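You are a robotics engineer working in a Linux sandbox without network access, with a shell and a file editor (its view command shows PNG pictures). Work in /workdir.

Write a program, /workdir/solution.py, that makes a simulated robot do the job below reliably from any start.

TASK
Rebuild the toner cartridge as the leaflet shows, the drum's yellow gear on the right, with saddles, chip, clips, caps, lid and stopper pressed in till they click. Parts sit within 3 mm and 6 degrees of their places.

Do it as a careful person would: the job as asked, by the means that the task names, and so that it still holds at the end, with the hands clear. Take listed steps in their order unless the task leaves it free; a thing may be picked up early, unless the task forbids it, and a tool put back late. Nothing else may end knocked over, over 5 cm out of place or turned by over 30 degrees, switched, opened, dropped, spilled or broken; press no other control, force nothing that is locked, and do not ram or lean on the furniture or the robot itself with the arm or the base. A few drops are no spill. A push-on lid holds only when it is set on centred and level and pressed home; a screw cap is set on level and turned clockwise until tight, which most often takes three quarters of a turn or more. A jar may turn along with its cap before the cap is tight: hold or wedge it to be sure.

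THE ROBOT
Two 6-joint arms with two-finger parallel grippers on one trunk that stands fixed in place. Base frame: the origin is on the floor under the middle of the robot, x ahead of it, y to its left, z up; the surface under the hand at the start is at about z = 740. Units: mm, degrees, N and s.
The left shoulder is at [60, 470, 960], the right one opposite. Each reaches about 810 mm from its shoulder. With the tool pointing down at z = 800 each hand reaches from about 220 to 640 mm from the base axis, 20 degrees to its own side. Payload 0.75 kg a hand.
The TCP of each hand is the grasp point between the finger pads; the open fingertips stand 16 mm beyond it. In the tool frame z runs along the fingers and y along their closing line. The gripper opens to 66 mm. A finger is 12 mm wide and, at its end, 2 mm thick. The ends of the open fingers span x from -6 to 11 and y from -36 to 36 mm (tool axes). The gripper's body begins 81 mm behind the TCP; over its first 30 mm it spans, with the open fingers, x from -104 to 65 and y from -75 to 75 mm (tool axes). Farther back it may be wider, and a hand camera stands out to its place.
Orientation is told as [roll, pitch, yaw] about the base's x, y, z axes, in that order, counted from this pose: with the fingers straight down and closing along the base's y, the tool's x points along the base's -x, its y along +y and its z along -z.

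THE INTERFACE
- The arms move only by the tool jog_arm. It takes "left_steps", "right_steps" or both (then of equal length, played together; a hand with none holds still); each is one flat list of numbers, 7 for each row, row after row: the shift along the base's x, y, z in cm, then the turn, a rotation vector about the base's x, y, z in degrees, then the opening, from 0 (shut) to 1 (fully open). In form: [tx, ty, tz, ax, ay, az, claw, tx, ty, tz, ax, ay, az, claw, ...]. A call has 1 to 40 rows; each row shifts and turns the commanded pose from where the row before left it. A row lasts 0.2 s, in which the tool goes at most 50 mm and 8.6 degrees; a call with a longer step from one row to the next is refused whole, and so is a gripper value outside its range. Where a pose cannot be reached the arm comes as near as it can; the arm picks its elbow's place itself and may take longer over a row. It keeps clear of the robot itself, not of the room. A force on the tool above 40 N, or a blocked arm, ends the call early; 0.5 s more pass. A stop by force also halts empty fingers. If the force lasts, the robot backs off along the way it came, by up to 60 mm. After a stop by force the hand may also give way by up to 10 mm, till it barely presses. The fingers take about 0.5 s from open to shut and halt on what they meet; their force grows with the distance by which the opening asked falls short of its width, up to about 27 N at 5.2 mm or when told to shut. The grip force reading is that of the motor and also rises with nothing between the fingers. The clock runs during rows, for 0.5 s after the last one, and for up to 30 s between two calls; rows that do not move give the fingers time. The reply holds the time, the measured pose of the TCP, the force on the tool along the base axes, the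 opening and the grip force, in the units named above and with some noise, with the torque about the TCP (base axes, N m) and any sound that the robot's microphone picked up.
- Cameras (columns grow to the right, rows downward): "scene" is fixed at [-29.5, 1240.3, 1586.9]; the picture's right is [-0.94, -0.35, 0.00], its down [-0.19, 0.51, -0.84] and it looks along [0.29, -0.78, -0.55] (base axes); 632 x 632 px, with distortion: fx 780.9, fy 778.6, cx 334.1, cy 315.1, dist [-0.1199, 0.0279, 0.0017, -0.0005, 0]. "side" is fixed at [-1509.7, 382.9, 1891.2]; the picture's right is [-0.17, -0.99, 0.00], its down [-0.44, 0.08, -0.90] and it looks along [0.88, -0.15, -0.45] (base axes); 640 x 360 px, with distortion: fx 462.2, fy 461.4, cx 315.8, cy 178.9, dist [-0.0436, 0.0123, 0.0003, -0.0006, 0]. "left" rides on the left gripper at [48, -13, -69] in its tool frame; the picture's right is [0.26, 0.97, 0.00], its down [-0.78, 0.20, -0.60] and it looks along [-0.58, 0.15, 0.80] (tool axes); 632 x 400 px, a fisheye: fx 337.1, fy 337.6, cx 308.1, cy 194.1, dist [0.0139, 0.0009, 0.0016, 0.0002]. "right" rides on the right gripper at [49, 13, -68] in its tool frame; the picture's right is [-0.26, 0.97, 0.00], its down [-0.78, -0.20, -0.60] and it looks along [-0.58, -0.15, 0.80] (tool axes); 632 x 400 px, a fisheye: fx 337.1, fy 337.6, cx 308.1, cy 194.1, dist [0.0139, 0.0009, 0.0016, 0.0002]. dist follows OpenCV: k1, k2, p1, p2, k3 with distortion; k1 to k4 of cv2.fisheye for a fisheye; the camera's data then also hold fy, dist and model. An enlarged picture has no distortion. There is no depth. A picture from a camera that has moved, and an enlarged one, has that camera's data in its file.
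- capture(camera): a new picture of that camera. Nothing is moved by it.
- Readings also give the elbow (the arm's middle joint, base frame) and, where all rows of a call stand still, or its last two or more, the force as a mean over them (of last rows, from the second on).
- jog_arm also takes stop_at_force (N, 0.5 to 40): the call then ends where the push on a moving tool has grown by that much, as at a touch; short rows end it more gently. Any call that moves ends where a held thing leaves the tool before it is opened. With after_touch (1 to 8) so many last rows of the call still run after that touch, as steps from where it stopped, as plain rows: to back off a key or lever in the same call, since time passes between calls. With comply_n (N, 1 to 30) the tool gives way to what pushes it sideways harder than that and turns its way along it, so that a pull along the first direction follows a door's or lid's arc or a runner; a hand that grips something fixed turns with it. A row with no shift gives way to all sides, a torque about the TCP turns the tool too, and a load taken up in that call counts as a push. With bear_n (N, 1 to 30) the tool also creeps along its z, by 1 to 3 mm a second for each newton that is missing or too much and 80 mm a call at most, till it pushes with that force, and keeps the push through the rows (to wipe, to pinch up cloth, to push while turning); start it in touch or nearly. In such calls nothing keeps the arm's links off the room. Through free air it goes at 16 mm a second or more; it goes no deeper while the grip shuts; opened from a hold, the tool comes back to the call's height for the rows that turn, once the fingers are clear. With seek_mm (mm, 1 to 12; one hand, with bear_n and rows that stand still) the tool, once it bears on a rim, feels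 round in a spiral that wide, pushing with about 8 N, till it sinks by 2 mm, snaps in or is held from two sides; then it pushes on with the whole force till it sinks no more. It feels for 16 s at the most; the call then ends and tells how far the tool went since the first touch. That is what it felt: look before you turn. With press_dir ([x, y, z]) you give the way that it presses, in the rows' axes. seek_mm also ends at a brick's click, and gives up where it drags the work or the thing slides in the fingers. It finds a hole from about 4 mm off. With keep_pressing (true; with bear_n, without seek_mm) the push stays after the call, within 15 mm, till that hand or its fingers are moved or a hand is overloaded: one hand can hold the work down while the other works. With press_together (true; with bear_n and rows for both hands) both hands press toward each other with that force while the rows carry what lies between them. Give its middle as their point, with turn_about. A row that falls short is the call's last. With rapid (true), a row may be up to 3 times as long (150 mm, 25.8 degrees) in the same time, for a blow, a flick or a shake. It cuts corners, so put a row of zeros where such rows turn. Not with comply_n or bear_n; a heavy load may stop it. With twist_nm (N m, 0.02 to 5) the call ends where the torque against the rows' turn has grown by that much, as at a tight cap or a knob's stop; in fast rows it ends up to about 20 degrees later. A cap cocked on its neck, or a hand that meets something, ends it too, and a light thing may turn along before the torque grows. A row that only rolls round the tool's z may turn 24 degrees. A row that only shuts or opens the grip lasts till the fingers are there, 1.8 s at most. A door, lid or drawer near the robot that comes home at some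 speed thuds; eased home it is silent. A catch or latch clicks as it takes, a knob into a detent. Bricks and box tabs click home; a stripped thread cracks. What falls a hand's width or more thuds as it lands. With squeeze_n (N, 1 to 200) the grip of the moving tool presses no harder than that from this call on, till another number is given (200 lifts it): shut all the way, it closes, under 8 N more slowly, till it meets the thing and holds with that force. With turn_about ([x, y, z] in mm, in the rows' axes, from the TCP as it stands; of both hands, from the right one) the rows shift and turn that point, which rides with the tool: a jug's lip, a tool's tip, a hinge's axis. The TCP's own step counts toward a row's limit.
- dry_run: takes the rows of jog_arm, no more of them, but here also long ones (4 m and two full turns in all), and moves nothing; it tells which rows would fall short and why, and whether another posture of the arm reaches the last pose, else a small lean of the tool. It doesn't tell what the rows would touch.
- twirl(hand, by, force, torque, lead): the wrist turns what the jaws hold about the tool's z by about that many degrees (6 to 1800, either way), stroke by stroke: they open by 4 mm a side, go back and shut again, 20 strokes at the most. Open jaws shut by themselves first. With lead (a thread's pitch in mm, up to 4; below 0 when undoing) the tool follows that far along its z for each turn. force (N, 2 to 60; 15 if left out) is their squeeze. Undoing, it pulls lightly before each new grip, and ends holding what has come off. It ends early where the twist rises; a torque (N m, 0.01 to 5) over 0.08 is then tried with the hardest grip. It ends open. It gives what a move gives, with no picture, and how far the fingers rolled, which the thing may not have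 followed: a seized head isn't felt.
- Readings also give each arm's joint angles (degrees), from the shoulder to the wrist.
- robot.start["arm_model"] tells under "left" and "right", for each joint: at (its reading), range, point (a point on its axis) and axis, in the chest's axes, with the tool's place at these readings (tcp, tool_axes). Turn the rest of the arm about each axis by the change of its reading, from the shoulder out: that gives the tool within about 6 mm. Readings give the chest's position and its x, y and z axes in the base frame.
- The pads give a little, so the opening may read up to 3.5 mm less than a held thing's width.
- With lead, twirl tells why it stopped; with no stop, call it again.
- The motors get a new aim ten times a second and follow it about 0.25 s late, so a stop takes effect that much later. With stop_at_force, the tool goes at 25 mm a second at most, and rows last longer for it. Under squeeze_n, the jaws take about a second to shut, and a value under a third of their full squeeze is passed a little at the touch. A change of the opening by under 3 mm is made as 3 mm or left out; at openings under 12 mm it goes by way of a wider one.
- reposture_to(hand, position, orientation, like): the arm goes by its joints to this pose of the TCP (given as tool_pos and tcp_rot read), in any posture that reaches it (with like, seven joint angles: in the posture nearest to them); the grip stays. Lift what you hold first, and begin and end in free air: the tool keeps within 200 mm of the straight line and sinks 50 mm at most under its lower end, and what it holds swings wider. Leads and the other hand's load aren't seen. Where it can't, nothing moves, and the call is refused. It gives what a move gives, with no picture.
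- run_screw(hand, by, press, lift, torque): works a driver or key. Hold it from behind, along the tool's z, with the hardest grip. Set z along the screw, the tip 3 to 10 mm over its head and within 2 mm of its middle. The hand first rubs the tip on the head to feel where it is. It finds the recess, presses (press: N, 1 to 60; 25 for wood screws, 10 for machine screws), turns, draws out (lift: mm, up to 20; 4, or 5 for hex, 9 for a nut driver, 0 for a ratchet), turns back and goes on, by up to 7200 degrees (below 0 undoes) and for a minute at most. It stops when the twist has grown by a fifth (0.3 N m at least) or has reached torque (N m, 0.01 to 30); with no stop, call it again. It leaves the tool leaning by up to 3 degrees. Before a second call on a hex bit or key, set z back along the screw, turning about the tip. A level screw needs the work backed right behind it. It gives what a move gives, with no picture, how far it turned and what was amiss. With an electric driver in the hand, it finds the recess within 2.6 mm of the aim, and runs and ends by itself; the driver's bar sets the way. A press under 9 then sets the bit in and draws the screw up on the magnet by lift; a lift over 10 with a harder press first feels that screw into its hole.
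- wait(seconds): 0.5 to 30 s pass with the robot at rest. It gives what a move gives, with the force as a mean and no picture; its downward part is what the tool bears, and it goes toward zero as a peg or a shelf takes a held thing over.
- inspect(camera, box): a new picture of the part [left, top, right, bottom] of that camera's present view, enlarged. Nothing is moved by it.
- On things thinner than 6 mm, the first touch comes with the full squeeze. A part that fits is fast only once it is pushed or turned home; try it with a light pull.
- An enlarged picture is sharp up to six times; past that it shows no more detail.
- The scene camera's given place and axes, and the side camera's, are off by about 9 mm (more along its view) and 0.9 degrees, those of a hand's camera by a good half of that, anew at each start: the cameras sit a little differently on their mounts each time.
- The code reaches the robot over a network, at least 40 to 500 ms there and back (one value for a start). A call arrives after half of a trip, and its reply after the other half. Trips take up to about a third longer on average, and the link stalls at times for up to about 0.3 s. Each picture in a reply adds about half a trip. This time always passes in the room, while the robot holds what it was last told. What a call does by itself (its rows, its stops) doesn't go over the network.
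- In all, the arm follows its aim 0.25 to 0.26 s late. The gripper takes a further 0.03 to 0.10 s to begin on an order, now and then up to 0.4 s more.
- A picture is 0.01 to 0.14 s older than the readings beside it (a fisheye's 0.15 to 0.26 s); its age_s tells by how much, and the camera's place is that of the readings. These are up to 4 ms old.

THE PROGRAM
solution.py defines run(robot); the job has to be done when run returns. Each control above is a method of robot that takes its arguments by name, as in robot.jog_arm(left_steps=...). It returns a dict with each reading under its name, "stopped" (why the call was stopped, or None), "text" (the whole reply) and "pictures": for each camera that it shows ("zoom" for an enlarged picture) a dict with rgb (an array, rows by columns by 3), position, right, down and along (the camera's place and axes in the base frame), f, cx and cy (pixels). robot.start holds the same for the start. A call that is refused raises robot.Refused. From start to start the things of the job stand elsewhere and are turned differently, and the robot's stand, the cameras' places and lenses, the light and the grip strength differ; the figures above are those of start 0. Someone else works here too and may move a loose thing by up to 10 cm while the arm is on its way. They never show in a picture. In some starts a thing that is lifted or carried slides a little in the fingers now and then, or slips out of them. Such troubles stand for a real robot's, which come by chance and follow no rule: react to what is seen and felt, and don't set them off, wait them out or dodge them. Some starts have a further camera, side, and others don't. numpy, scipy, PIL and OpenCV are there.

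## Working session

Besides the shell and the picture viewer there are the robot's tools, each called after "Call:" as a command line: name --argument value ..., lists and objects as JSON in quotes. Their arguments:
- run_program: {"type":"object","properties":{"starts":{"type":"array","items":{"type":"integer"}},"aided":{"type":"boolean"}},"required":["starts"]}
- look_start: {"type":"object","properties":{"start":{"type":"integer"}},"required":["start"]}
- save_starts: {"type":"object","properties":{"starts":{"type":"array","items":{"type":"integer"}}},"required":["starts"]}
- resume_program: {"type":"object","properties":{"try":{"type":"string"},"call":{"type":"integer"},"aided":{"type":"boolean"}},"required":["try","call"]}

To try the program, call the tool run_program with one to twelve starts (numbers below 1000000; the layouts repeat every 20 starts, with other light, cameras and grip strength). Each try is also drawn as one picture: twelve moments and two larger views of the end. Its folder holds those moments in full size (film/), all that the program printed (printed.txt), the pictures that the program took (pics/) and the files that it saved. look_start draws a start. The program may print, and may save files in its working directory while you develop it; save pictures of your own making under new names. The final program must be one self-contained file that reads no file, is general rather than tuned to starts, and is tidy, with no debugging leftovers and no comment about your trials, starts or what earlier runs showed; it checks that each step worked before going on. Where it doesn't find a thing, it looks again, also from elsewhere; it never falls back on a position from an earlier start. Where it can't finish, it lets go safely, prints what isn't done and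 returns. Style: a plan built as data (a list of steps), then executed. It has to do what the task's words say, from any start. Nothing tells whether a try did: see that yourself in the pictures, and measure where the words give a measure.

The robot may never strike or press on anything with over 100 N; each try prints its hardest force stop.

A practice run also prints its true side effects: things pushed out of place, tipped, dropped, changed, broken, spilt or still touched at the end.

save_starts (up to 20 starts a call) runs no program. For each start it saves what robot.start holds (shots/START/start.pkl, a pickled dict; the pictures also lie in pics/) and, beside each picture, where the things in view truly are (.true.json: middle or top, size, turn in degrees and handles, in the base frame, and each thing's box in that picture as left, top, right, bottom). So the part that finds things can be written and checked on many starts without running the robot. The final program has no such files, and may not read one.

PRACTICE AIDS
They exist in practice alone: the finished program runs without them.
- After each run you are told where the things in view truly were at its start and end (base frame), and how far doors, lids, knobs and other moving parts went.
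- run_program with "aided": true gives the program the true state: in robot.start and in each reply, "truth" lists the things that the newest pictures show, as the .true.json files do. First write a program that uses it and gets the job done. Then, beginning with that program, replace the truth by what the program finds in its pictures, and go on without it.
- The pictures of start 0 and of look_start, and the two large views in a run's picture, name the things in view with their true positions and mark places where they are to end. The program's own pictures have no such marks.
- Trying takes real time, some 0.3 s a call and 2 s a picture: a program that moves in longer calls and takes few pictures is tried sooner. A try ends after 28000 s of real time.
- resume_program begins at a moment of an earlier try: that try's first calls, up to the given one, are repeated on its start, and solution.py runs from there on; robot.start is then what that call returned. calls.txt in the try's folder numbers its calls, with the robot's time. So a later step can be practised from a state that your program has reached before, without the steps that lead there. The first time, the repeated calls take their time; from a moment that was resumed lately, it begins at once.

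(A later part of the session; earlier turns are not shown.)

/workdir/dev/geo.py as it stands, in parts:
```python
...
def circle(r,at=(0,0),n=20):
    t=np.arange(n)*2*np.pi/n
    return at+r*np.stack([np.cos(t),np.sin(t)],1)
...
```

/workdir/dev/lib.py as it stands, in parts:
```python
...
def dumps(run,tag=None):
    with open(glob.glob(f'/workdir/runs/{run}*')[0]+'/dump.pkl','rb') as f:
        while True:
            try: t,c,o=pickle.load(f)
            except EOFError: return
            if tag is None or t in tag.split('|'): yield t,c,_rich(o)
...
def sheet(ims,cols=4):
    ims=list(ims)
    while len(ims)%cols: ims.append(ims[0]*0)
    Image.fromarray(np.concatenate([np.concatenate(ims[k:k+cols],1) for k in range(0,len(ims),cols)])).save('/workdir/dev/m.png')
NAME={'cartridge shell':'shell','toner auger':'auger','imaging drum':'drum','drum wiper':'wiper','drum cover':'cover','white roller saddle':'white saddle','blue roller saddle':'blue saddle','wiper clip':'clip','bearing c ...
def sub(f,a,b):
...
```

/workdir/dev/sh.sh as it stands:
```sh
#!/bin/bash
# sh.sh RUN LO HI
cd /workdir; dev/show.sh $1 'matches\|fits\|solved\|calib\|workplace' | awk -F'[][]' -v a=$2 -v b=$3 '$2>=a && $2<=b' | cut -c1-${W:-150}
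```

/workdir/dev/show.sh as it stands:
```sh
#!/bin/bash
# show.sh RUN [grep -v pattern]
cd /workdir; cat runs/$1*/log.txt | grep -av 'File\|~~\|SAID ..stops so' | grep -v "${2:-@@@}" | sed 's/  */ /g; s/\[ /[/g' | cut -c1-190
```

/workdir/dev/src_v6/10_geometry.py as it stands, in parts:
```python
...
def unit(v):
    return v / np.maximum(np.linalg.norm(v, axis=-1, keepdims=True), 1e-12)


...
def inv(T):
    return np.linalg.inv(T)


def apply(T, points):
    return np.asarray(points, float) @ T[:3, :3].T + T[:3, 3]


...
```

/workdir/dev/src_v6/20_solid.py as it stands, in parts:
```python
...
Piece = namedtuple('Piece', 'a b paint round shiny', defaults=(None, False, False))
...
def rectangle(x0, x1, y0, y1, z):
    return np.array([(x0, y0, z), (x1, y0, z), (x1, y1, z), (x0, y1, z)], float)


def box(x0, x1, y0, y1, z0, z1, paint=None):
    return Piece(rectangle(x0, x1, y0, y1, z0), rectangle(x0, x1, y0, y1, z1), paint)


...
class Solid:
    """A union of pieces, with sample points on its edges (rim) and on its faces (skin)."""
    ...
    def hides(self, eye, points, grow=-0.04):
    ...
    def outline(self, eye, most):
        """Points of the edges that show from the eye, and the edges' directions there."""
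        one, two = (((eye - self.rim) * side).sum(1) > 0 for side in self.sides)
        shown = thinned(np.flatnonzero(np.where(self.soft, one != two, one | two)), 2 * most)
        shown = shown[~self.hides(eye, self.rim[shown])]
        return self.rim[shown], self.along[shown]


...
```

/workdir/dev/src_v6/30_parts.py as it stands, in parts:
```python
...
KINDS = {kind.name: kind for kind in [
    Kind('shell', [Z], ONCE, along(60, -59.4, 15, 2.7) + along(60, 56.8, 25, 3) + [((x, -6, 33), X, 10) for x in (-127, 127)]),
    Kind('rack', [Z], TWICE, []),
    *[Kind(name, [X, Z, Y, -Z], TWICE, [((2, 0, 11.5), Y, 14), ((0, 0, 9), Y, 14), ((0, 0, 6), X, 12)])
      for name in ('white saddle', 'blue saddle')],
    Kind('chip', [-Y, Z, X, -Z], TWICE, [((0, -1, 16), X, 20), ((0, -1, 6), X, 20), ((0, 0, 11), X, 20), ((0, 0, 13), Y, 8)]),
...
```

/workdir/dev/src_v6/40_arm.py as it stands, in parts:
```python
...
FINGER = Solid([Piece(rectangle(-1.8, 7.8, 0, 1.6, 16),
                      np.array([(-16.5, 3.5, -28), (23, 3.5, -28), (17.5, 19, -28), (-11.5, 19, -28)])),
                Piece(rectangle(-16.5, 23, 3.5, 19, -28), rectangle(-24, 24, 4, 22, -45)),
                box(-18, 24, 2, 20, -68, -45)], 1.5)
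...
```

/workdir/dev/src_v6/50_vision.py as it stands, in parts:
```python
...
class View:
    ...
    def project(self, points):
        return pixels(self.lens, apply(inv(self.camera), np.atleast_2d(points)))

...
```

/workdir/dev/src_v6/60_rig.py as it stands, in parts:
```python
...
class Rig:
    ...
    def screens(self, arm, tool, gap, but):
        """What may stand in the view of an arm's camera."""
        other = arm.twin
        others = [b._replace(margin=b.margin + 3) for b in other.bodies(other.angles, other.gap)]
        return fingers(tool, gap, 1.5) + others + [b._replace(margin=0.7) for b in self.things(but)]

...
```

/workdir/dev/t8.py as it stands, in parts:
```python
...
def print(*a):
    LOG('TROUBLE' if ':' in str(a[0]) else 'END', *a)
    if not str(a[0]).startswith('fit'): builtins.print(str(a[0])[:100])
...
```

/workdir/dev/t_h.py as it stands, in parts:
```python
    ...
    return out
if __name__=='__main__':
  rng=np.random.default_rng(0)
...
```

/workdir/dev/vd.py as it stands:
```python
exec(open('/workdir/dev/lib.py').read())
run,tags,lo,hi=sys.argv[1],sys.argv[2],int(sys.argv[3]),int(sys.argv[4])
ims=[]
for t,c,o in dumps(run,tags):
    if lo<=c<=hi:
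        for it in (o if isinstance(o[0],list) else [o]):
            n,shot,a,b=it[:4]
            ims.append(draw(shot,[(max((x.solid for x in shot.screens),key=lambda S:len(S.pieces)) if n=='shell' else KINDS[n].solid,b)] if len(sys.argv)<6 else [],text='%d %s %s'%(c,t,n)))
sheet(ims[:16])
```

```bash
cd /workdir; W=130 dev/sh.sh 040_start48 915 935 | tail -8; echo; W=130 dev/sh.sh 042_start46 650 690; echo; W=150 dev/sh.sh 044_start68 905 1060
```

```text
[924] last look clip 1.3 [-1.01 1.47 1.12 -0. -0.08 8.9 ]
[924] take clip right 25 [-1.08 1.93 1.12 -0. -0.08 8.9 ]
[926] approach 2 0.94
[928] close in -0.06 [0.12 -0.73 -0.06]
[929] gripped 12.0 13 [0.09 -0.67 -0.26 -0.16 -0.17 0.54]
[930] SAID ['stopped in row 9 (right hand): the held thing left the tool; the commanded pose is now the measured one']
[930] TROUBLE fit the clip: the right arm was stopped: stopped in row 9 (right hand): the held thing left the tool; the commanded 
[935] STEP 15 fit the clip

[650] find shell 0.66 [-1.56 -0.06 1.65 0.25 0.36 -0.23]
[650] STATE 10
[650] STEP 10 fit the wiper
[650] plan wiper 0.16 R(330,-514,up2)8°w1=0.1 R(354,-68,up2)7°w1=0.1
[656] last look wiper 0.89 [0.23 -2.13 -1.89 -0.01 -0. 0.06]
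[656] take wiper right 13.6 [0.24 -2.13 -1.89 -0.01 -0. 0.06]
[658] approach 2 0.85
[659] close in 0.43 [2.26 -0.74 0.19]
[660] gripped 1.1 1.6 [1.94 -0.45 -0.1 0.06 0.1 -0.11]
[661] SAID ['stopped in row 9 (right hand): the held thing left the tool; the commanded pose is now the measured one']
[661] TROUBLE fit the wiper: the right arm was stopped: stopped in row 9 (right hand): the held thing left the tool; the commanded
[667] STEP 10 fit the wiper
[670] find shell 0.68 [0.47 0.45 1. 0.41 0.3 0.01]
[672] recognise wiper 1.11 0.67 [333.44 -514.59 746. ] [0. -0. 1.] -56
[672] plan wiper 0.17 R(329,-517,up2)7°w1=0.1 R(354,-68,up2)8°w1=0.1
[677] last look wiper 1.01 [-0.63 2.53 -1.4 -0.04 0.06 -0.05]
[677] take wiper right 13.6 [-0.61 2.55 -1.39 -0.04 0.06 -0.05]
[680] approach 3 0.31
[682] close in -0.32 [1.4 -0.76 -0.51]
[683] gripped 1.1 1.6 [1.44 -0.15 -0.31 -0.17 -0.08 0.13]
[685] in hand wiper 0.91 [-0.16 -0.1 -0.41 -1.08 0.57 0.38] 1.1 True
[688] shell [1.53 0.62 -0.19 -0.02 -0.01 -0.03]
[688] in hand wiper 0.91 [0.44 0.39 1.41 -0.43 -1.65 -0.22] 1.1 True
[688] joint 0.59 0.92 [0.65 0.32 0.7 -0.04 0.07 0.12]

[905] in hand clip 0.89 [-0.97 -0.39 2.8 -0.64 0.68 -0.04] 11.9 True
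[908] shell [-0.45 0.65 0.47 -0.06 0.07 -0.2 ]
[908] in hand clip 0.84 [0.84 0.4 -2.45 0.25 -1.03 0.09] 11.9 True
[908] joint 0.69 0.75 [-0.74 0.62 0.74 -0.06 0.18 -0.12]
[911] observer True
[914] shell [0.47 -0.17 -0.76 0.09 -0.03 0.34] [1.23 -1.5 -0.9 0.14 -0.06 -0.39]
[914] in hand clip 0.8 [-3.74 -0.17 3.35 -0.05 -1.39 0. ] 11.9 True
[914] joint 0.6 0.58 [0.37 -0.2 -0.81 0.12 -0.08 0.42]
[921] approach 7 0.11
[922] down (0, 0) [-0.03 -0.03 8.02 -0.03 -0.03 8.02]
[923] press 4 [0.01 0.12 0.01] [1.6 0.2 9.9] 11.9
[924] press 8 [0. 0.1 0. ] [-0.4 -1.5 10.6] 11.9
[925] press 12 [0.01 0.12 0.01] [1.3 0.5 15.8] 11.9
[926] press 16 [-0.08 0.55 -0.37] [1.2 3.3 18.1] 11.9
[927] press 20 [-0.06 0.32 -0.69] [1.6 2.8 20. ] 11.9
[928] press 24 [-4.77 -0.8 -11.28] [4.8 5.8 15.7] 11.6
[929] press 28 [-5.09 -0.13 -15.57] [1.4 3.3 29.2] 11.6
[929] pressed False [0.21 -5.12 -7.54 0.21 -5.12 -7.54]
[933] shell [-2.44 -1.49 -0.15 0.02 -0. -0.21] [-2.74 -8.8 -0.56 0.07 -0. -0.39]
[933] in hand clip 0.67 [3.98 -0.53 2.9 0.06 -1.42 -0.08] 11.6 True
[933] joint 0.62 0.41 [-2.5 -2.32 -0.18 0.04 0. -0.17]
[933] rests [-5.87 -4.12 -9.52 -5.87 -4.12 -9.52]
[937] shell [-0.42 -0.77 -0.11 0.01 0.01 0.26] [-0.27 -6.86 -0.46 0.07 -0.02 -0.18]
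[937] in hand clip 0.28 [-0.96 0.29 -1.32 0.32 12.61 0.06] 11.6 True
[937] joint 0.61 0.13 [-0.49 -0.72 -0.19 0.03 0. 0.3 ]
[937] TROUBLE fit the clip: the clip cannot be made out in the hand
[943] in hand clip 0.4 [-0.43 0.13 -3.01 0.09 13.02 -0.02] 11.6 True
[944] approach 1 1.68
[945] close in 0.12 [1.54 1.01 0.12]
[948] STEP 15 fit the clip
[951] find shell 0.65 [-0.19 -4.82 -0.42 0.24 0.55 -0.18]
[951] plan clip 1.63 R(398,-195,up2)30°w13=0.7 R(352,-131,up2)30°w13=0.9
[956] last look clip 0.91 [2.25 1.58 -0.34 0. 0.01 -5.74]
[956] take clip right 22 [2.44 0.64 -0.34 0. 0.01 -5.74]
[957] approach 1 0.56
[959] close in 0.46 [1.15 -0.81 -0.06]
[960] gripped 11.2 13 [0.91 -0.42 -0.01 0.23 -0.34 0.01]
[962] in hand clip 0.79 [0.51 -0.93 -4.1 -0.33 11.09 -0.17] 11.2 True
[966] shell [0. 1.13 0.07 0.01 0.01 0.01]
[966] in hand clip 0.73 [0.08 -0.24 -0.32 -0.06 -0.39 -0.03] 11.2 True
[966] joint 0.78 0.64 [0.09 1.16 0.2 0.01 0.02 -0.1 ]
[967] observer False
[969] shell [-0.03 -0. 0.07 0.05 -0. 0.1 ]
[969] in hand clip 0.76 [-0.15 -0.09 -0.12 -0.04 -0.09 0.02] 11.2 True
[969] joint 0.83 0.81 [0.04 0.05 0.28 0.1 0. 0.02]
[970] approach 1 0.54
[971] down (0, 0) [-0.61 0.03 13.76 -0.61 0.03 13.76]
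[972] press 4 [0.01 -0. -0. ] [1.5 2.3 9.8] 11.2
[973] press 8 [0.15 0.1 -0.12] [1.2 3.6 16.3] 11.2
[974] press 12 [0.17 0.09 -0.12] [-3. -4.4 19.3] 11.2
[974] pressed False [-0.7 0.18 13.65 -0.7 0.18 13.65]
[977] shell [-0.52 0.11 0.02 0.01 0. 0.41]
[977] in hand clip 0.76 [-0.11 -0.09 -0.1 -0.05 -0.43 -0.02] 11.2 True
[977] joint 0.67 0.65 [-0.05 0.12 0.17 0.02 0.01 0.04]
[977] rests [-1. -0.29 13.5 -1. -0.29 13.5 ]
[980] shell [0.04 0.28 0.13 -0. 0. 0.14]
[980] in hand clip 0.76 [-0.15 -0.13 -0.12 -0.07 -0.83 -0.04] 11.2 True
[980] joint 0.71 0.67 [0.13 0.3 0.27 0.01 0.03 0.05]
[980] TROUBLE fit the clip: the clip sits askew in the fingers
[985] in hand clip 0.77 [-0.19 -0.01 -0.03 -0.02 -0.53 0.01] 11.2 True
[986] approach 1 0.52
[987] close in -0.33 [-0.2 0.12 -0.33]
[990] STEP 15 fit the clip
[994] find shell 0.67 [0.35 -0.59 0.38 0.14 0.61 0.03]
[996] recognise clip 1.04 0.18 [396.61 -195.48 747.8 ] [1. 0. 0.] 9
[996] plan clip 4.73 R(402,-193,up0)40°w13=2.3 R(353,-130,up2)52°w13=2.4
[999] last look clip 0.92 [-2.25 1.02 0.61 -0.01 0.05 0.49]
[999] take clip right 25 [-2.24 0.9 0.62 -0.01 0.05 0.49]
[1001] approach 2 0.5
[1002] close in 0.22 [-0.9 -0.53 -0.43]
[1003] gripped 11.6 13 [-0.7 -0.28 -0.61 0.2 0.3 -0.37]
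[1005] in hand clip 0.92 [0.93 0.96 -2.2 0.2 -0.78 0.32] 11.6 True
[1010] shell [-1.8 1.48 -0.03 0.01 0.01 0.32]
[1010] in hand clip 0.82 [0.1 0.02 0.04 -0.03 0.01 -0.05] 11.6 True
[1010] joint 0.83 0.88 [-2.09 1.44 -0.02 -0. 0.04 0.43]
[1011] observer False
[1013] shell [0.87 0.11 0.17 0.01 0. -0.32]
[1013] in hand clip 0.86 [-0.05 -0.04 0.04 0.05 0.26 0.11] 11.6 True
[1013] joint 0.74 0.76 [0.96 0.09 0.24 0.03 0.01 -0.42]
[1016] approach 3 0.23
[1017] down (0, 0) [0.19 0.57 13.31 0.19 0.57 13.31]
[1018] press 4 [0.1 -0. -0. ] [-4.9 -9.2 12.3] 11.6
[1019] press 8 [2.31 1.03 -0.36] [-4. -3.9 16.1] 11.6
[1020] press 12 [2.68 1.14 -0.58] [-4.7 -8.2 21.1] 11.6
[1020] pressed False [-0.99 3.24 12.73 -0.99 3.24 12.73]
[1023] shell [1.9 1.77 0.12 0.01 0.01 0.02]
[1023] in hand clip 0.95 [-0.93 -0.55 2.26 -0.21 -0.87 -0.39] 11.6 True
[1023] joint 0.67 0.0 [1.75 1.72 0.16 0.04 0.01 0.08]
[1023] TROUBLE fit the clip: the clip cannot be made out in the hand
[1030] in hand clip 0.66 [-0.16 0.61 1.07 0.29 -3.21 0.24] 11.6 True
[1031] approach 1 2.13
[1034] close in 1.39 [-0.42 -0.03 1.39]
[1037] STEP 15 fit the clip
[1040] find shell 0.65 [-0.09 -1.72 0.28 0.24 0.5 0.43]
[1040] plan clip 4.83 R(402,-193,up0)45°w13=2.6 R(354,-129,up2)45°w13=2.2
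[1043] last look clip 0.95 [2.2 -1. -0.55 -0.01 0.03 1.38]
[1043] take clip right 25 [2.32 -1.44 -0.54 -0.01 0.03 1.38]
[1045] approach 2 0.33
[1046] close in 0.14 [-0.27 0.24 0. ]
[1047] gripped 11.9 13 [0.24 0.51 -0.11 0.14 -0.14 0.03]
[1049] in hand clip 0.87 [1.3 -0.05 0.27 -0.07 -1.95 0.05] 11.9 True
[1054] shell [-0.5 1.34 0.55 0.02 0.03 -0.03]
[1054] in hand clip 0.87 [-0.07 0.03 -0. -0. -0.63 -0.02] 11.9 True
[1054] joint 0.66 0.88 [-0.41 1.42 0.64 0.04 0.09 -0.12]
[1055] observer False
[1057] shell [-0.18 -1.01 0.21 -0.05 0.1 0.12]
[1057] in hand clip 0.9 [0.05 0.02 -0.08 0.11 -0.1 -0.11] 11.9 True
[1057] joint 0.61 0.88 [0.13 -0.84 0.31 -0.12 0.29 -0.18]
```

```bash
cd /workdir; export OMP_NUM_THREADS=1 OPENBLAS_NUM_THREADS=1; W=150 dev/sh.sh 044_start68 893 904;  python3 dev/vd.py 044_start68 'hand|recognise' 895 1023
```

```text
[894] find shell 0.68 [0.11 -0.05 0.41 0.34 0.48 0.16]
[894] STATE 15
[894] STEP 15 fit the clip
[894] plan clip 0.5 R(397,-196,up2)0°w13=0.3 R(355,-123,up2)0°w13=0.2
[898] last look clip 1.36 [0.56 0.58 1.03 -0.03 -0.04 -5.83]
[898] take clip right 25 [0.52 0.29 1.03 -0.03 -0.04 -5.83]
[901] approach 3 0.74
[902] close in -0.98 [0.64 -0.16 -0.98]
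[903] gripped 11.9 13 [0.51 -0.26 -1.08 -0.07 -0.09 0.03]
```

View /workdir/dev/m.png

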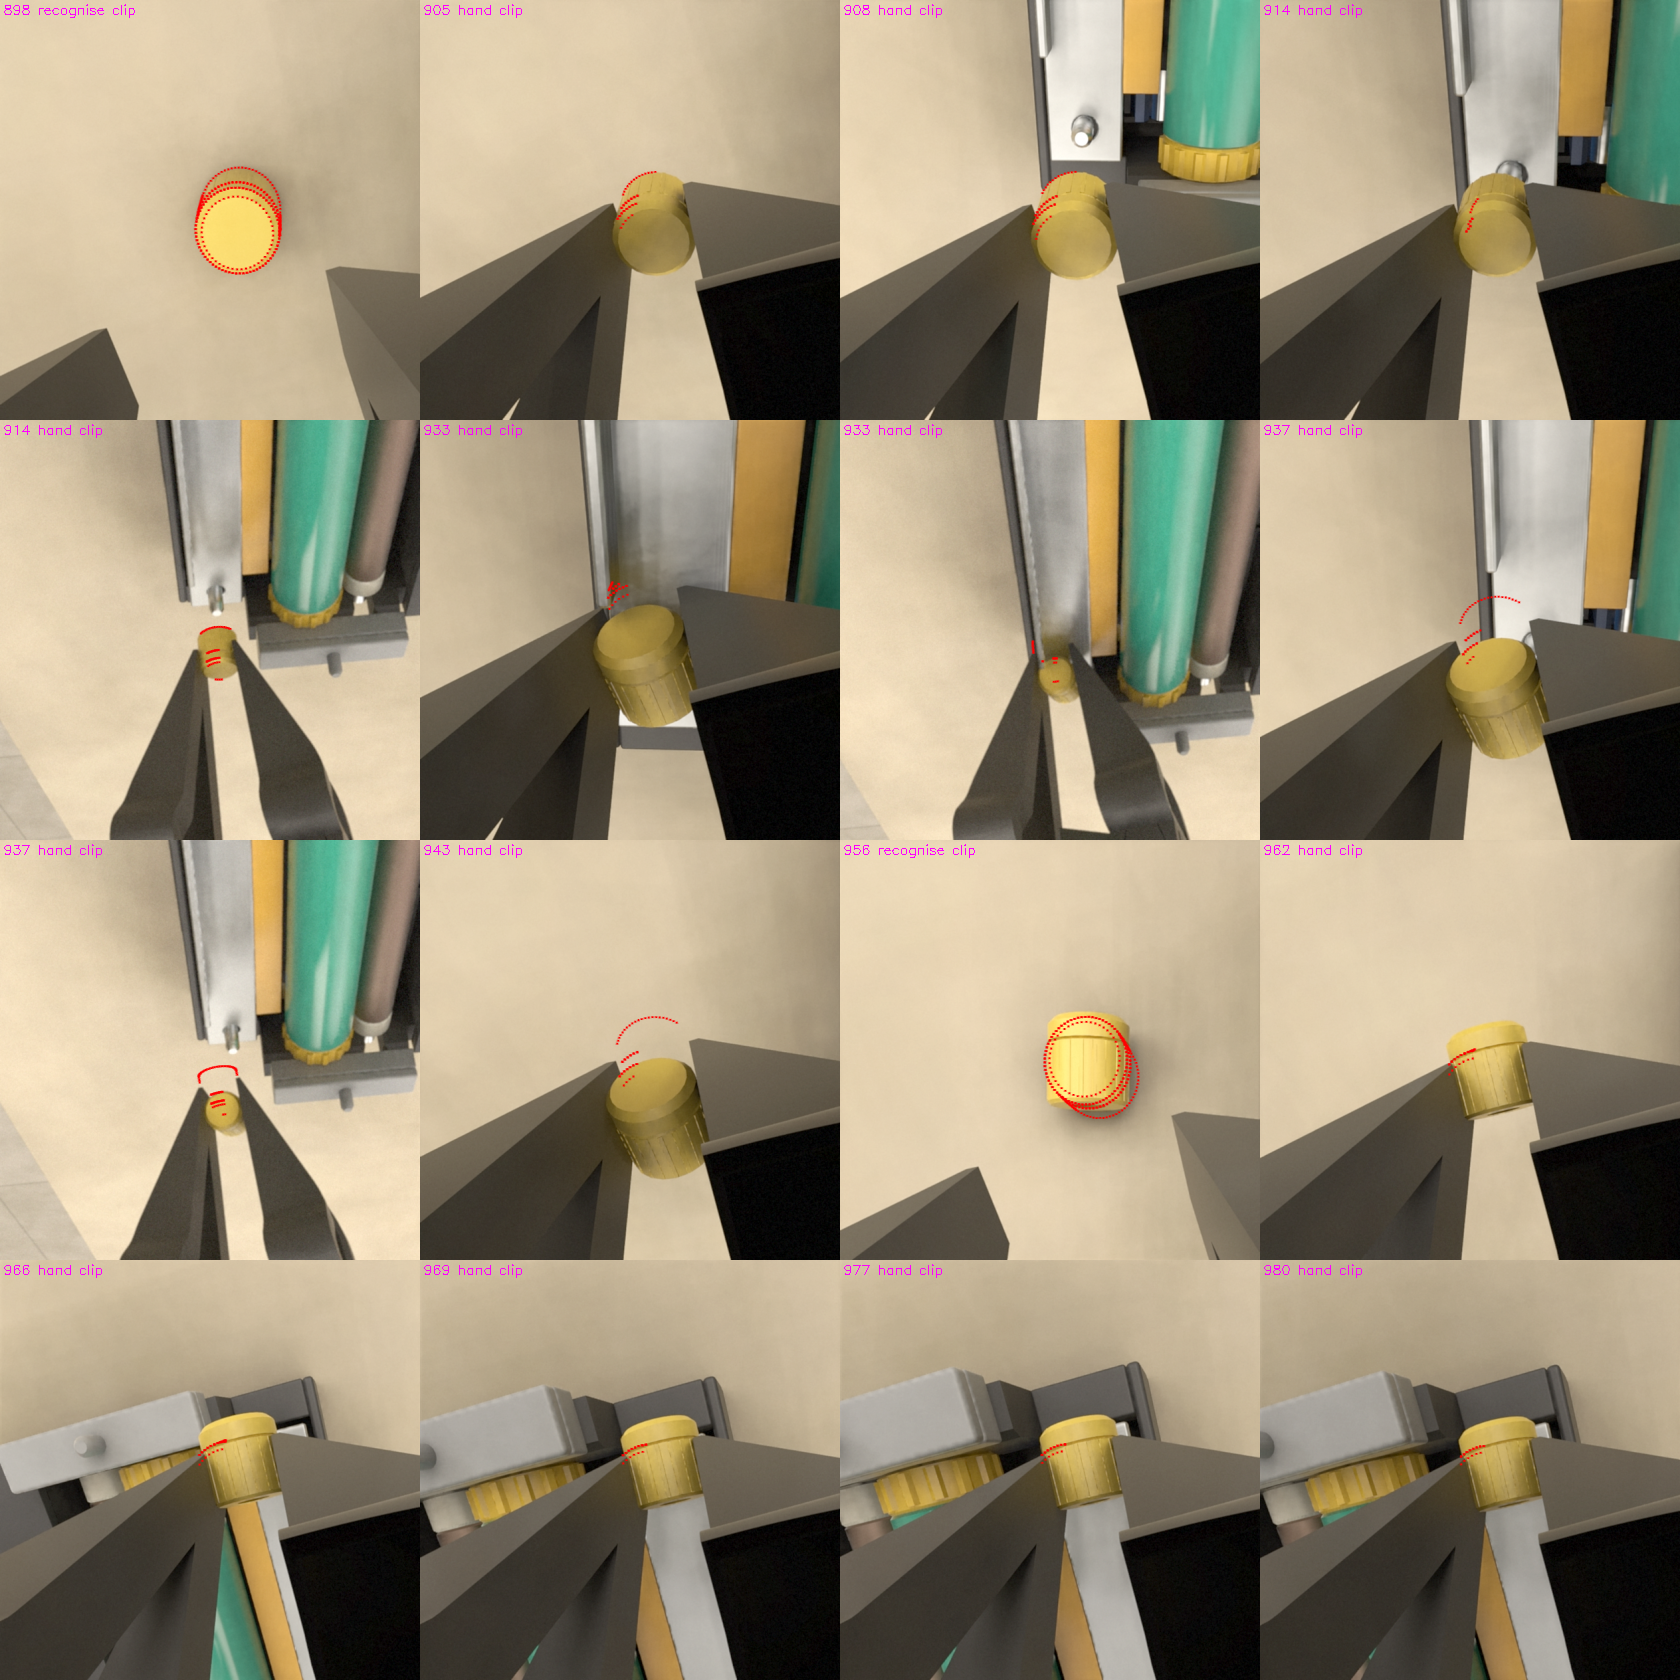

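```bash
cd /workdir; export OMP_NUM_THREADS=1 OPENBLAS_NUM_THREADS=1; cat > dev/t_o.py <<'E'
exec(open('/workdir/dev/lib.py').read())
for t,c,o in dumps('044_start68','hand'):
    if c==905:
        n,shot,a,b=o[0]; S=KINDS[n].solid
        P,_=S.outline(apply(inv(b),shot.eye),900); W=apply(b,P); print(len(P))
        for k,(solid,pose,m) in enumerate(shot.screens):
            back=inv(pose); h=solid.hides(apply(back,shot.eye),apply(back,W),m)
            if h.any(): print(k,len(solid.pieces),m,h.sum(),solid is S, apply(back,shot.eye), apply(back,W).mean(0))
        im=shot.lens['rgb'].copy(); k=800/im.shape[1]; im=cv2.resize(im,None,fx=k,fy=k)
        for solid,pose,m in shot.screens[:2]:
            for x,y in shot.project(apply(pose,solid.rim))*k: cv2.circle(im,(int(x),int(y)),1,(255,0,0),-1)
        for x,y in shot.project(W)*k: cv2.circle(im,(int(x),int(y)),1,(0,0,255),-1)
        Image.fromarray(im).save('/workdir/dev/m.png'); print(FINGER.planes[:6])
E
python3 dev/t_o.py
```

```text
334
0 3 1.5 222 False [ 37.2    9.43 -67.1 ] [ 3.84 -5.82 13.08]
1 3 1.5 76 False [ 37.2  -21.33 -67.1 ] [ 3.84 -6.08 13.08]
9 4 0.7 334 True [-33.66  15.38  87.02] [-0.31  0.13  6.84]
[[-0.91  0.27  0.32  6.9 ]
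 [-0.   -1.   -0.08 -1.27]
 [ 0.9   0.29  0.32 12.44]
 [-0.    0.93  0.37  7.37]
 [ 0.    0.    1.   16.  ]
 [-0.   -0.   -1.   28.  ]]
```

View /workdir/dev/m.png

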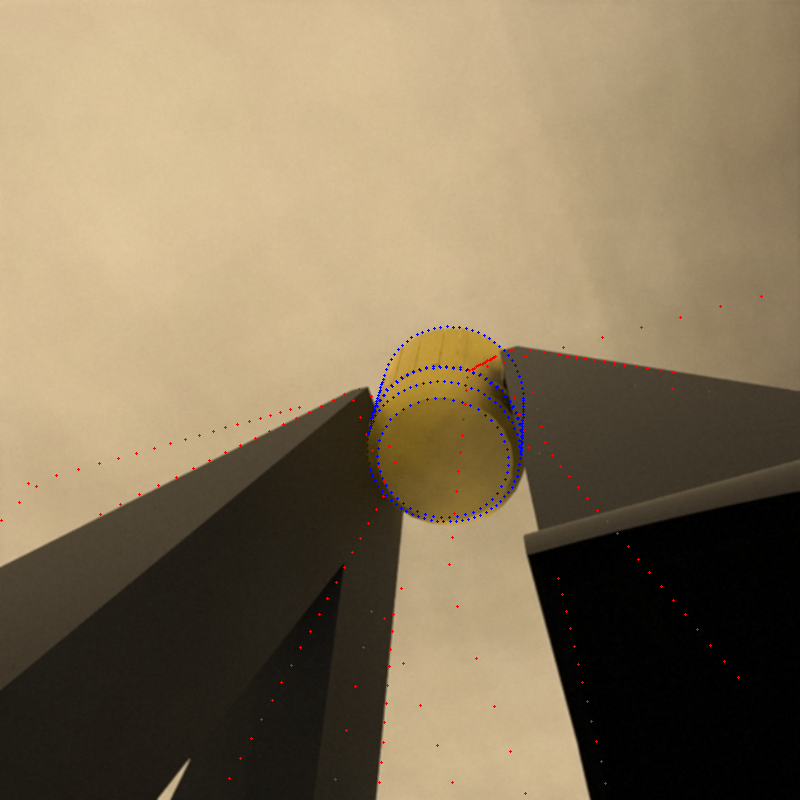

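```bash
cd /workdir; export OMP_NUM_THREADS=1 OPENBLAS_NUM_THREADS=1; cat > dev/t_o.py <<'E'
exec(open('/workdir/dev/lib.py').read())
ims=[]; keep=[]
seen=set()
for t,c,o in dumps('044_start68','hand'):
    n,shot,a,b=o[0]
    f0,f1=shot.screens[0].pose,shot.screens[1].pose; gap=np.linalg.norm(f0[:3,3]-f1[:3,3]); eye=apply(inv(f0),shot.eye)
    key=(n,round(gap/3))
    if key in seen or not KINDS[n].long: continue
    seen.add(key); keep.append((c,n,gap,shot)); print(c,n,round(gap,1),eye,shot.size,shot.lens['f'])
    a=((shot.lens['rgb']/255.)**.55*255).astype('u1'); k=520/a.shape[1]; a=cv2.resize(a,None,fx=k,fy=k); a=np.pad(a,((0,520-a.shape[0]),(0,0),(0,0)))
    cv2.putText(a,'%d %s %.1f'%(c,n,gap),(3,14),0,.5,(255,0,255)); ims.append(a)
sheet(ims[:6],3)
E
python3 dev/t_o.py
```

```text
210 charge roller 10.9 [ 50.89 -18.66 -70.26] [632 632] 390.5
526 developer roller 12.9 [ 50.89 -19.66 -70.26] [632 632] 362.4
567 drum 22.4 [ 50.89 -24.41 -70.26] [632 632] 338.3
585 drum 22.8 [ 50.89 -24.61 -70.26] [632 632] 310.1
606 auger 12.6 [ 50.89 -19.51 -70.26] [632 632] 372.9
650 lid 12.9 [ 37.2    8.93 -67.1 ] [632 632] 354.6
690 wiper 1.4 [ 37.2   14.68 -67.1 ] [632 632] 348.8
1081 cover 47.3 [ 37.2   -8.27 -67.1 ] [632 632] 373.5
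```

View /workdir/dev/m.png

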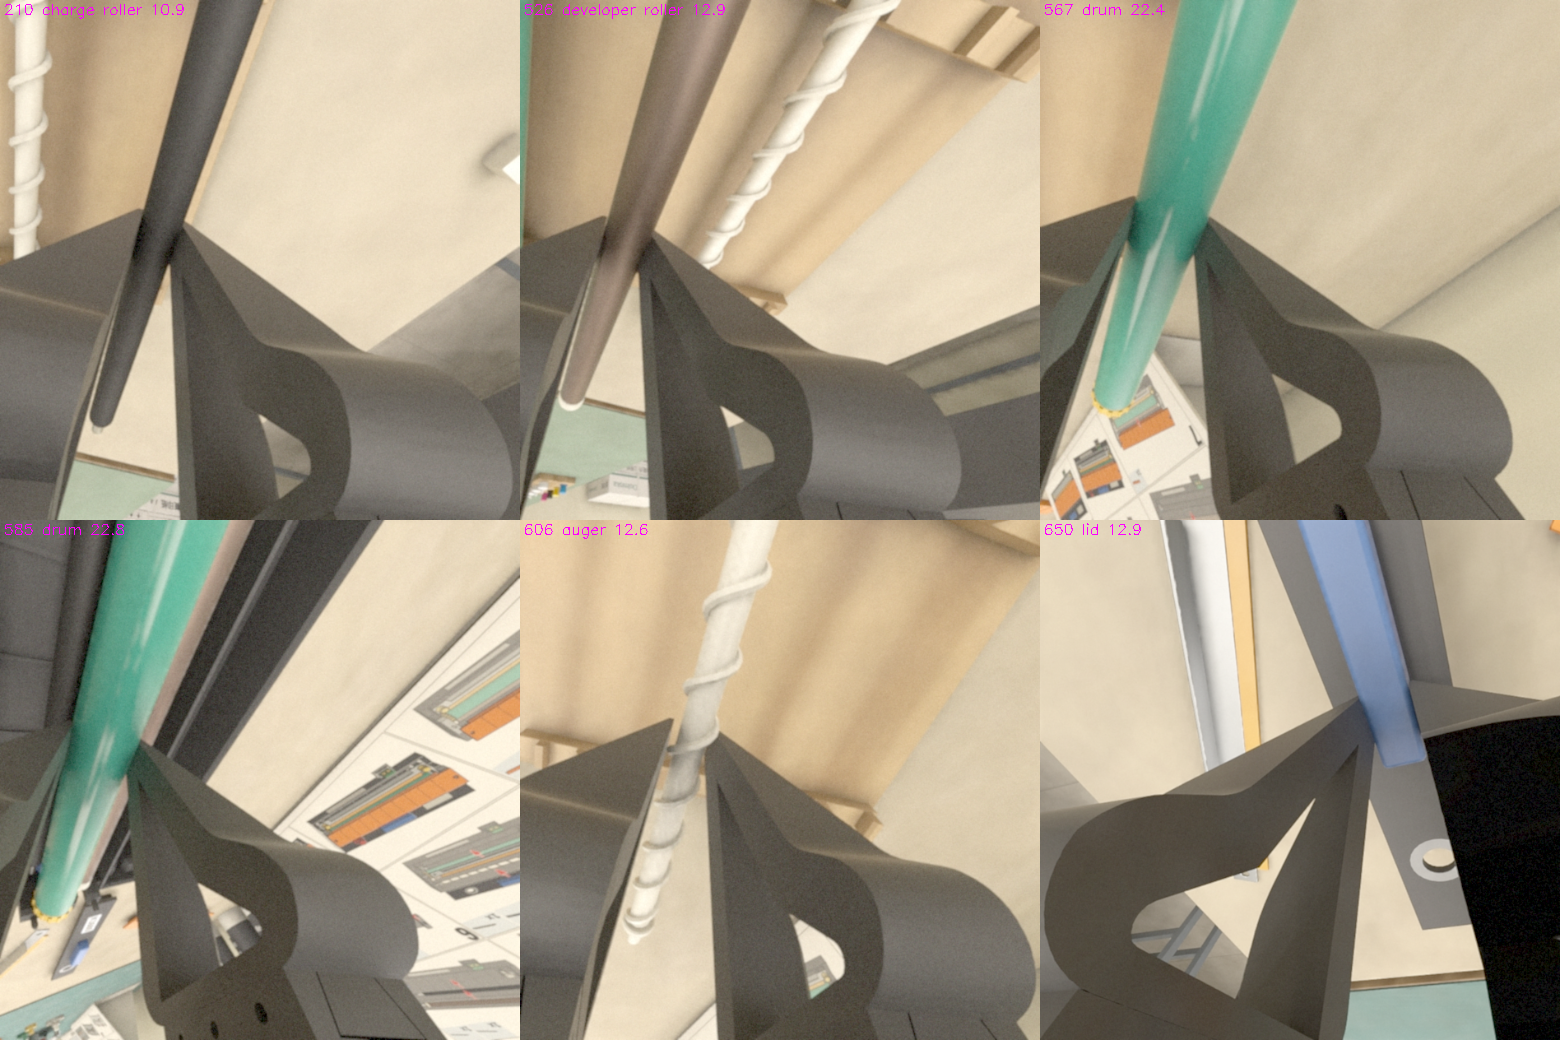

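```bash
cd /workdir; export OMP_NUM_THREADS=1 OPENBLAS_NUM_THREADS=1; cat > dev/t_o.py <<'E'
exec(open('/workdir/dev/lib.py').read())
F=Solid([Piece(rectangle(-1.8, 7.8, 0, 1.6, 16), np.array([(-14, 3.2, -20), (19, 3.2, -20), (16, 16.3, -20), (-10, 16.3, -20)])),
         Piece(np.array([(-14, 3.2, -20), (19, 3.2, -20), (16, 16.3, -20), (-10, 16.3, -20)]), rectangle(-24, 25, 4.8, 21, -38)),
         Piece(rectangle(-24, 25, 4.8, 21, -38), rectangle(-24, 24, 6, 22, -52)),
         box(-18, 18, 6, 20, -68, -52)], 1.5)
ims=[]
def overlay(shot,margin,text,size=520):
    a=((shot.lens['rgb']/255.)**.55*255).astype('u1'); k=size/a.shape[1]; a=cv2.resize(a,None,fx=k,fy=k)
    h,w=a.shape[:2]; u,v=np.meshgrid(np.arange(0,w,2),np.arange(0,h,2)); L=shot.lens
    rays=np.c_[((u.ravel()+.5)/k-.5-L['cx'])/L['f'],((v.ravel()+.5)/k-.5-L['cy'])/L['f'],np.ones(u.size)]
    P=apply(shot.camera,unit(rays)*200)
    for S,m,col in ((FINGER,1.5,(255,0,0)),(F,margin,(0,255,255))):
        hid=np.zeros(len(P),bool)
        for _,pose,_ in shot.screens[:2]:
            b=inv(pose); hid|=S.hides(apply(b,shot.eye),apply(b,P),m)
        M=cv2.resize(hid.reshape(u.shape).astype('u1'),(w,h),interpolation=0); a[(M-cv2.erode(M,np.ones((3,3))))>0]=col
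    a=np.pad(a,((0,size-a.shape[0]),(0,0),(0,0))); cv2.putText(a,text,(3,14),0,.5,(255,0,255)); return a
if __name__=='__main__':
  for run,calls in (('044_start68',(526,650,690,1081,905)),('044_start66',None)):
    seen=set()
    for t,c,o in dumps(run,'hand'):
        n,shot,a,b=o[0]
        if (c in calls) if calls else (n in('wiper','drum','lid','white saddle') and n not in seen):
            seen.add(n); ims.append(overlay(shot,0.0,'%d %s %s'%(c,n,np.round(apply(inv(shot.screens[0].pose),shot.eye)))))
  sheet(ims[:9],3)
E
python3 dev/t_o.py
```

```text
(no output)
```

View /workdir/dev/m.png

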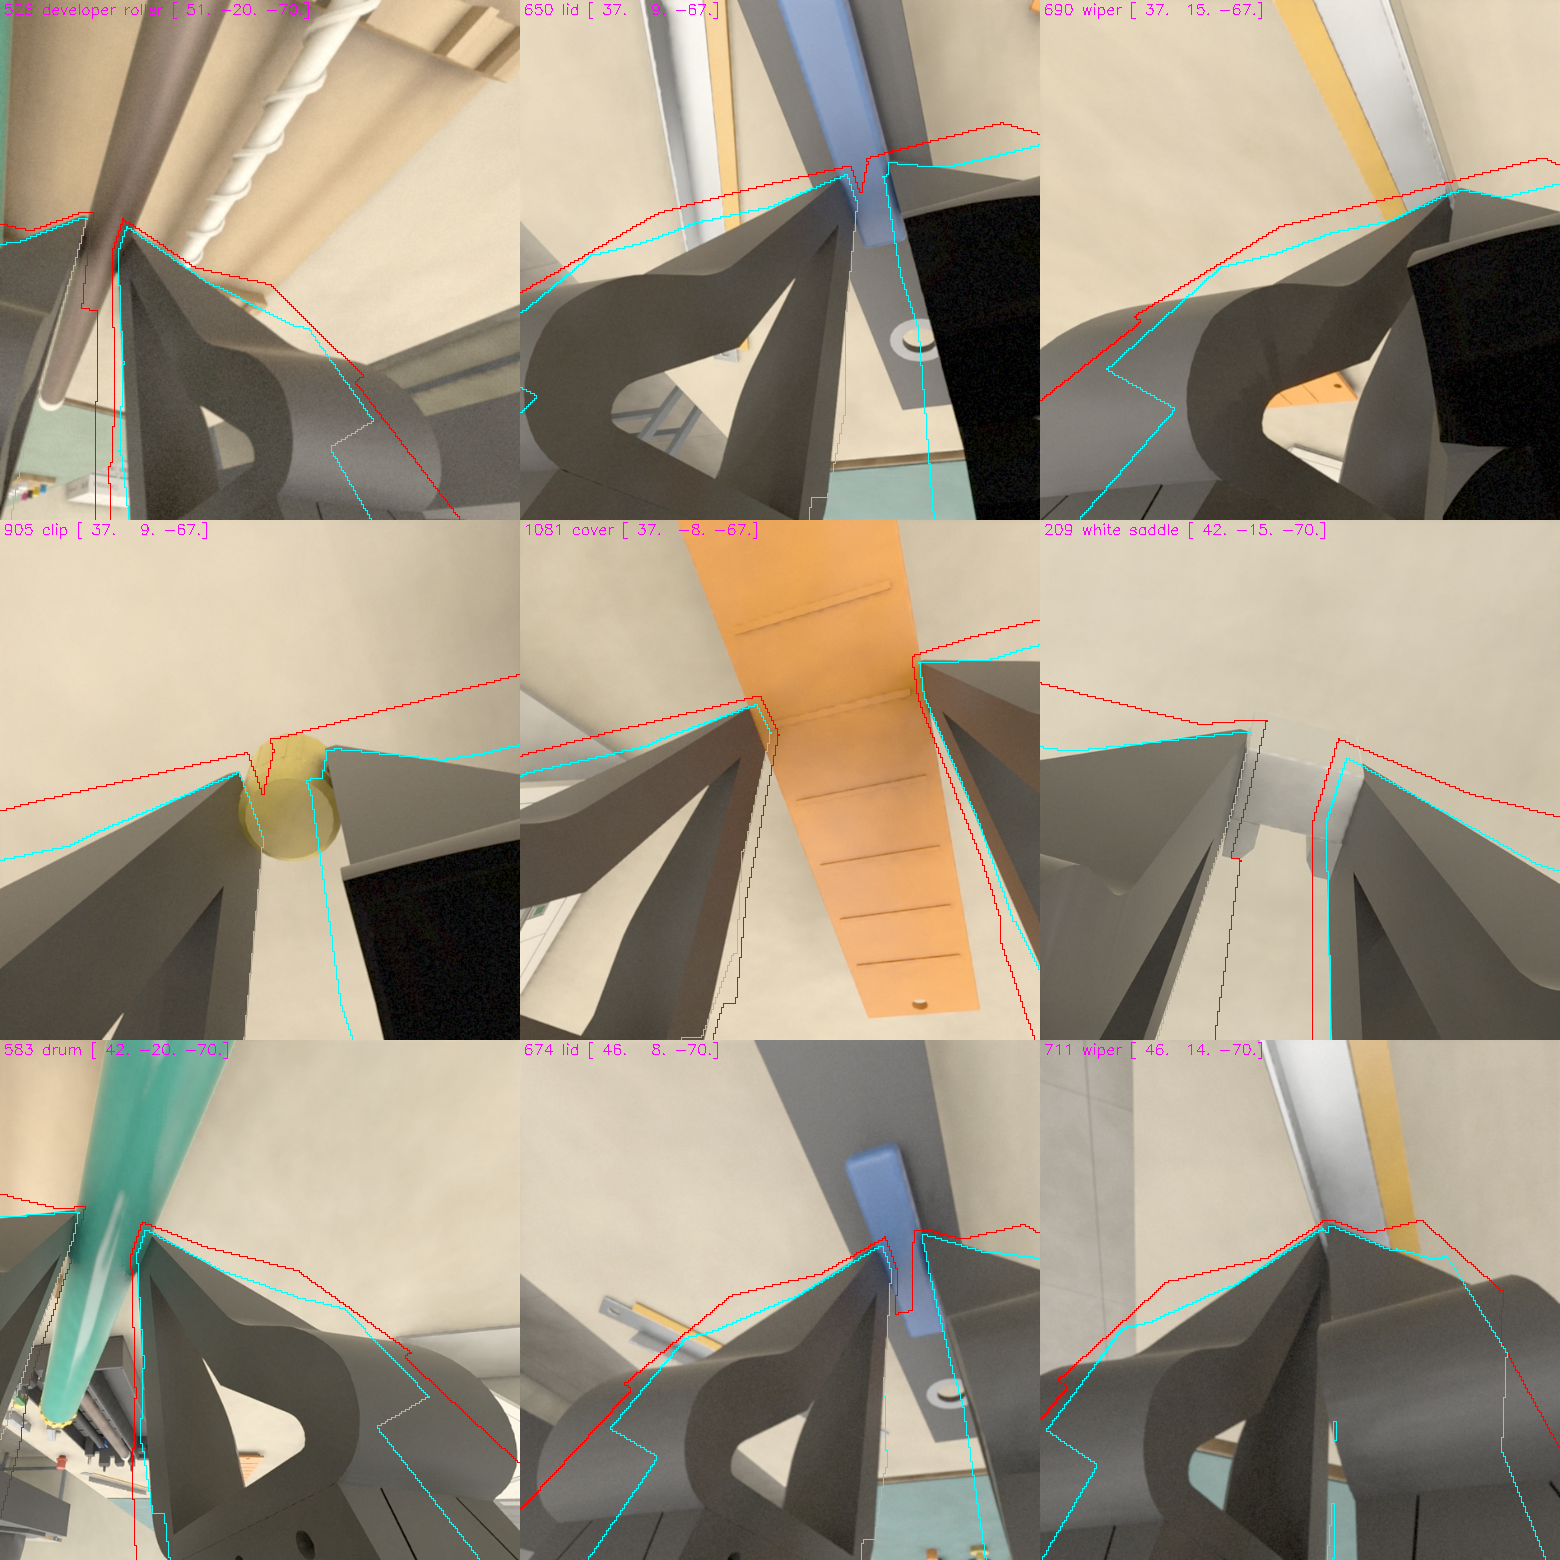

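```bash
cd /workdir; export OMP_NUM_THREADS=1 OPENBLAS_NUM_THREADS=1; python3 - <<'E'
s=open('/workdir/dev/t_o.py').read()
i=s.index('F=Solid'); j=s.index('ims=[]')
s=s[:i]+'''SEC=[rectangle(-1.8, 7.8, 0, 1.6, 16), np.array([(-16.5, 4.3, -28), (17.5, 4.3, -28), (17.5, 19.5, -28), (-11.5, 19.5, -28)]),
     rectangle(-24, 25, 6.3, 26, -46), rectangle(-24, 27, 7.5, 28, -58), rectangle(-18, 24, 7.5, 22, -68)]
F=Solid([Piece(a,b) for a,b in zip(SEC,SEC[1:])], 0.5)
'''+s[j:]
s=s.replace("((FINGER,1.5,(255,0,0)),(F,margin,(0,255,255)))","((F,margin,(0,255,255)),)").replace("    a=np.pad(a,((0,size","""    for _,pose,_ in shot.screens[:2]:
        for x,y in shot.project(apply(pose,F.outline(apply(inv(pose),shot.eye),900)[0]))*k: cv2.circle(a,(int(x),int(y)),0,(255,0,0),-1)
    a=np.pad(a,((0,size""")
open('/workdir/dev/t_o.py','w').write(s)
E
python3 dev/t_o.py
```

```text
(no output)
```

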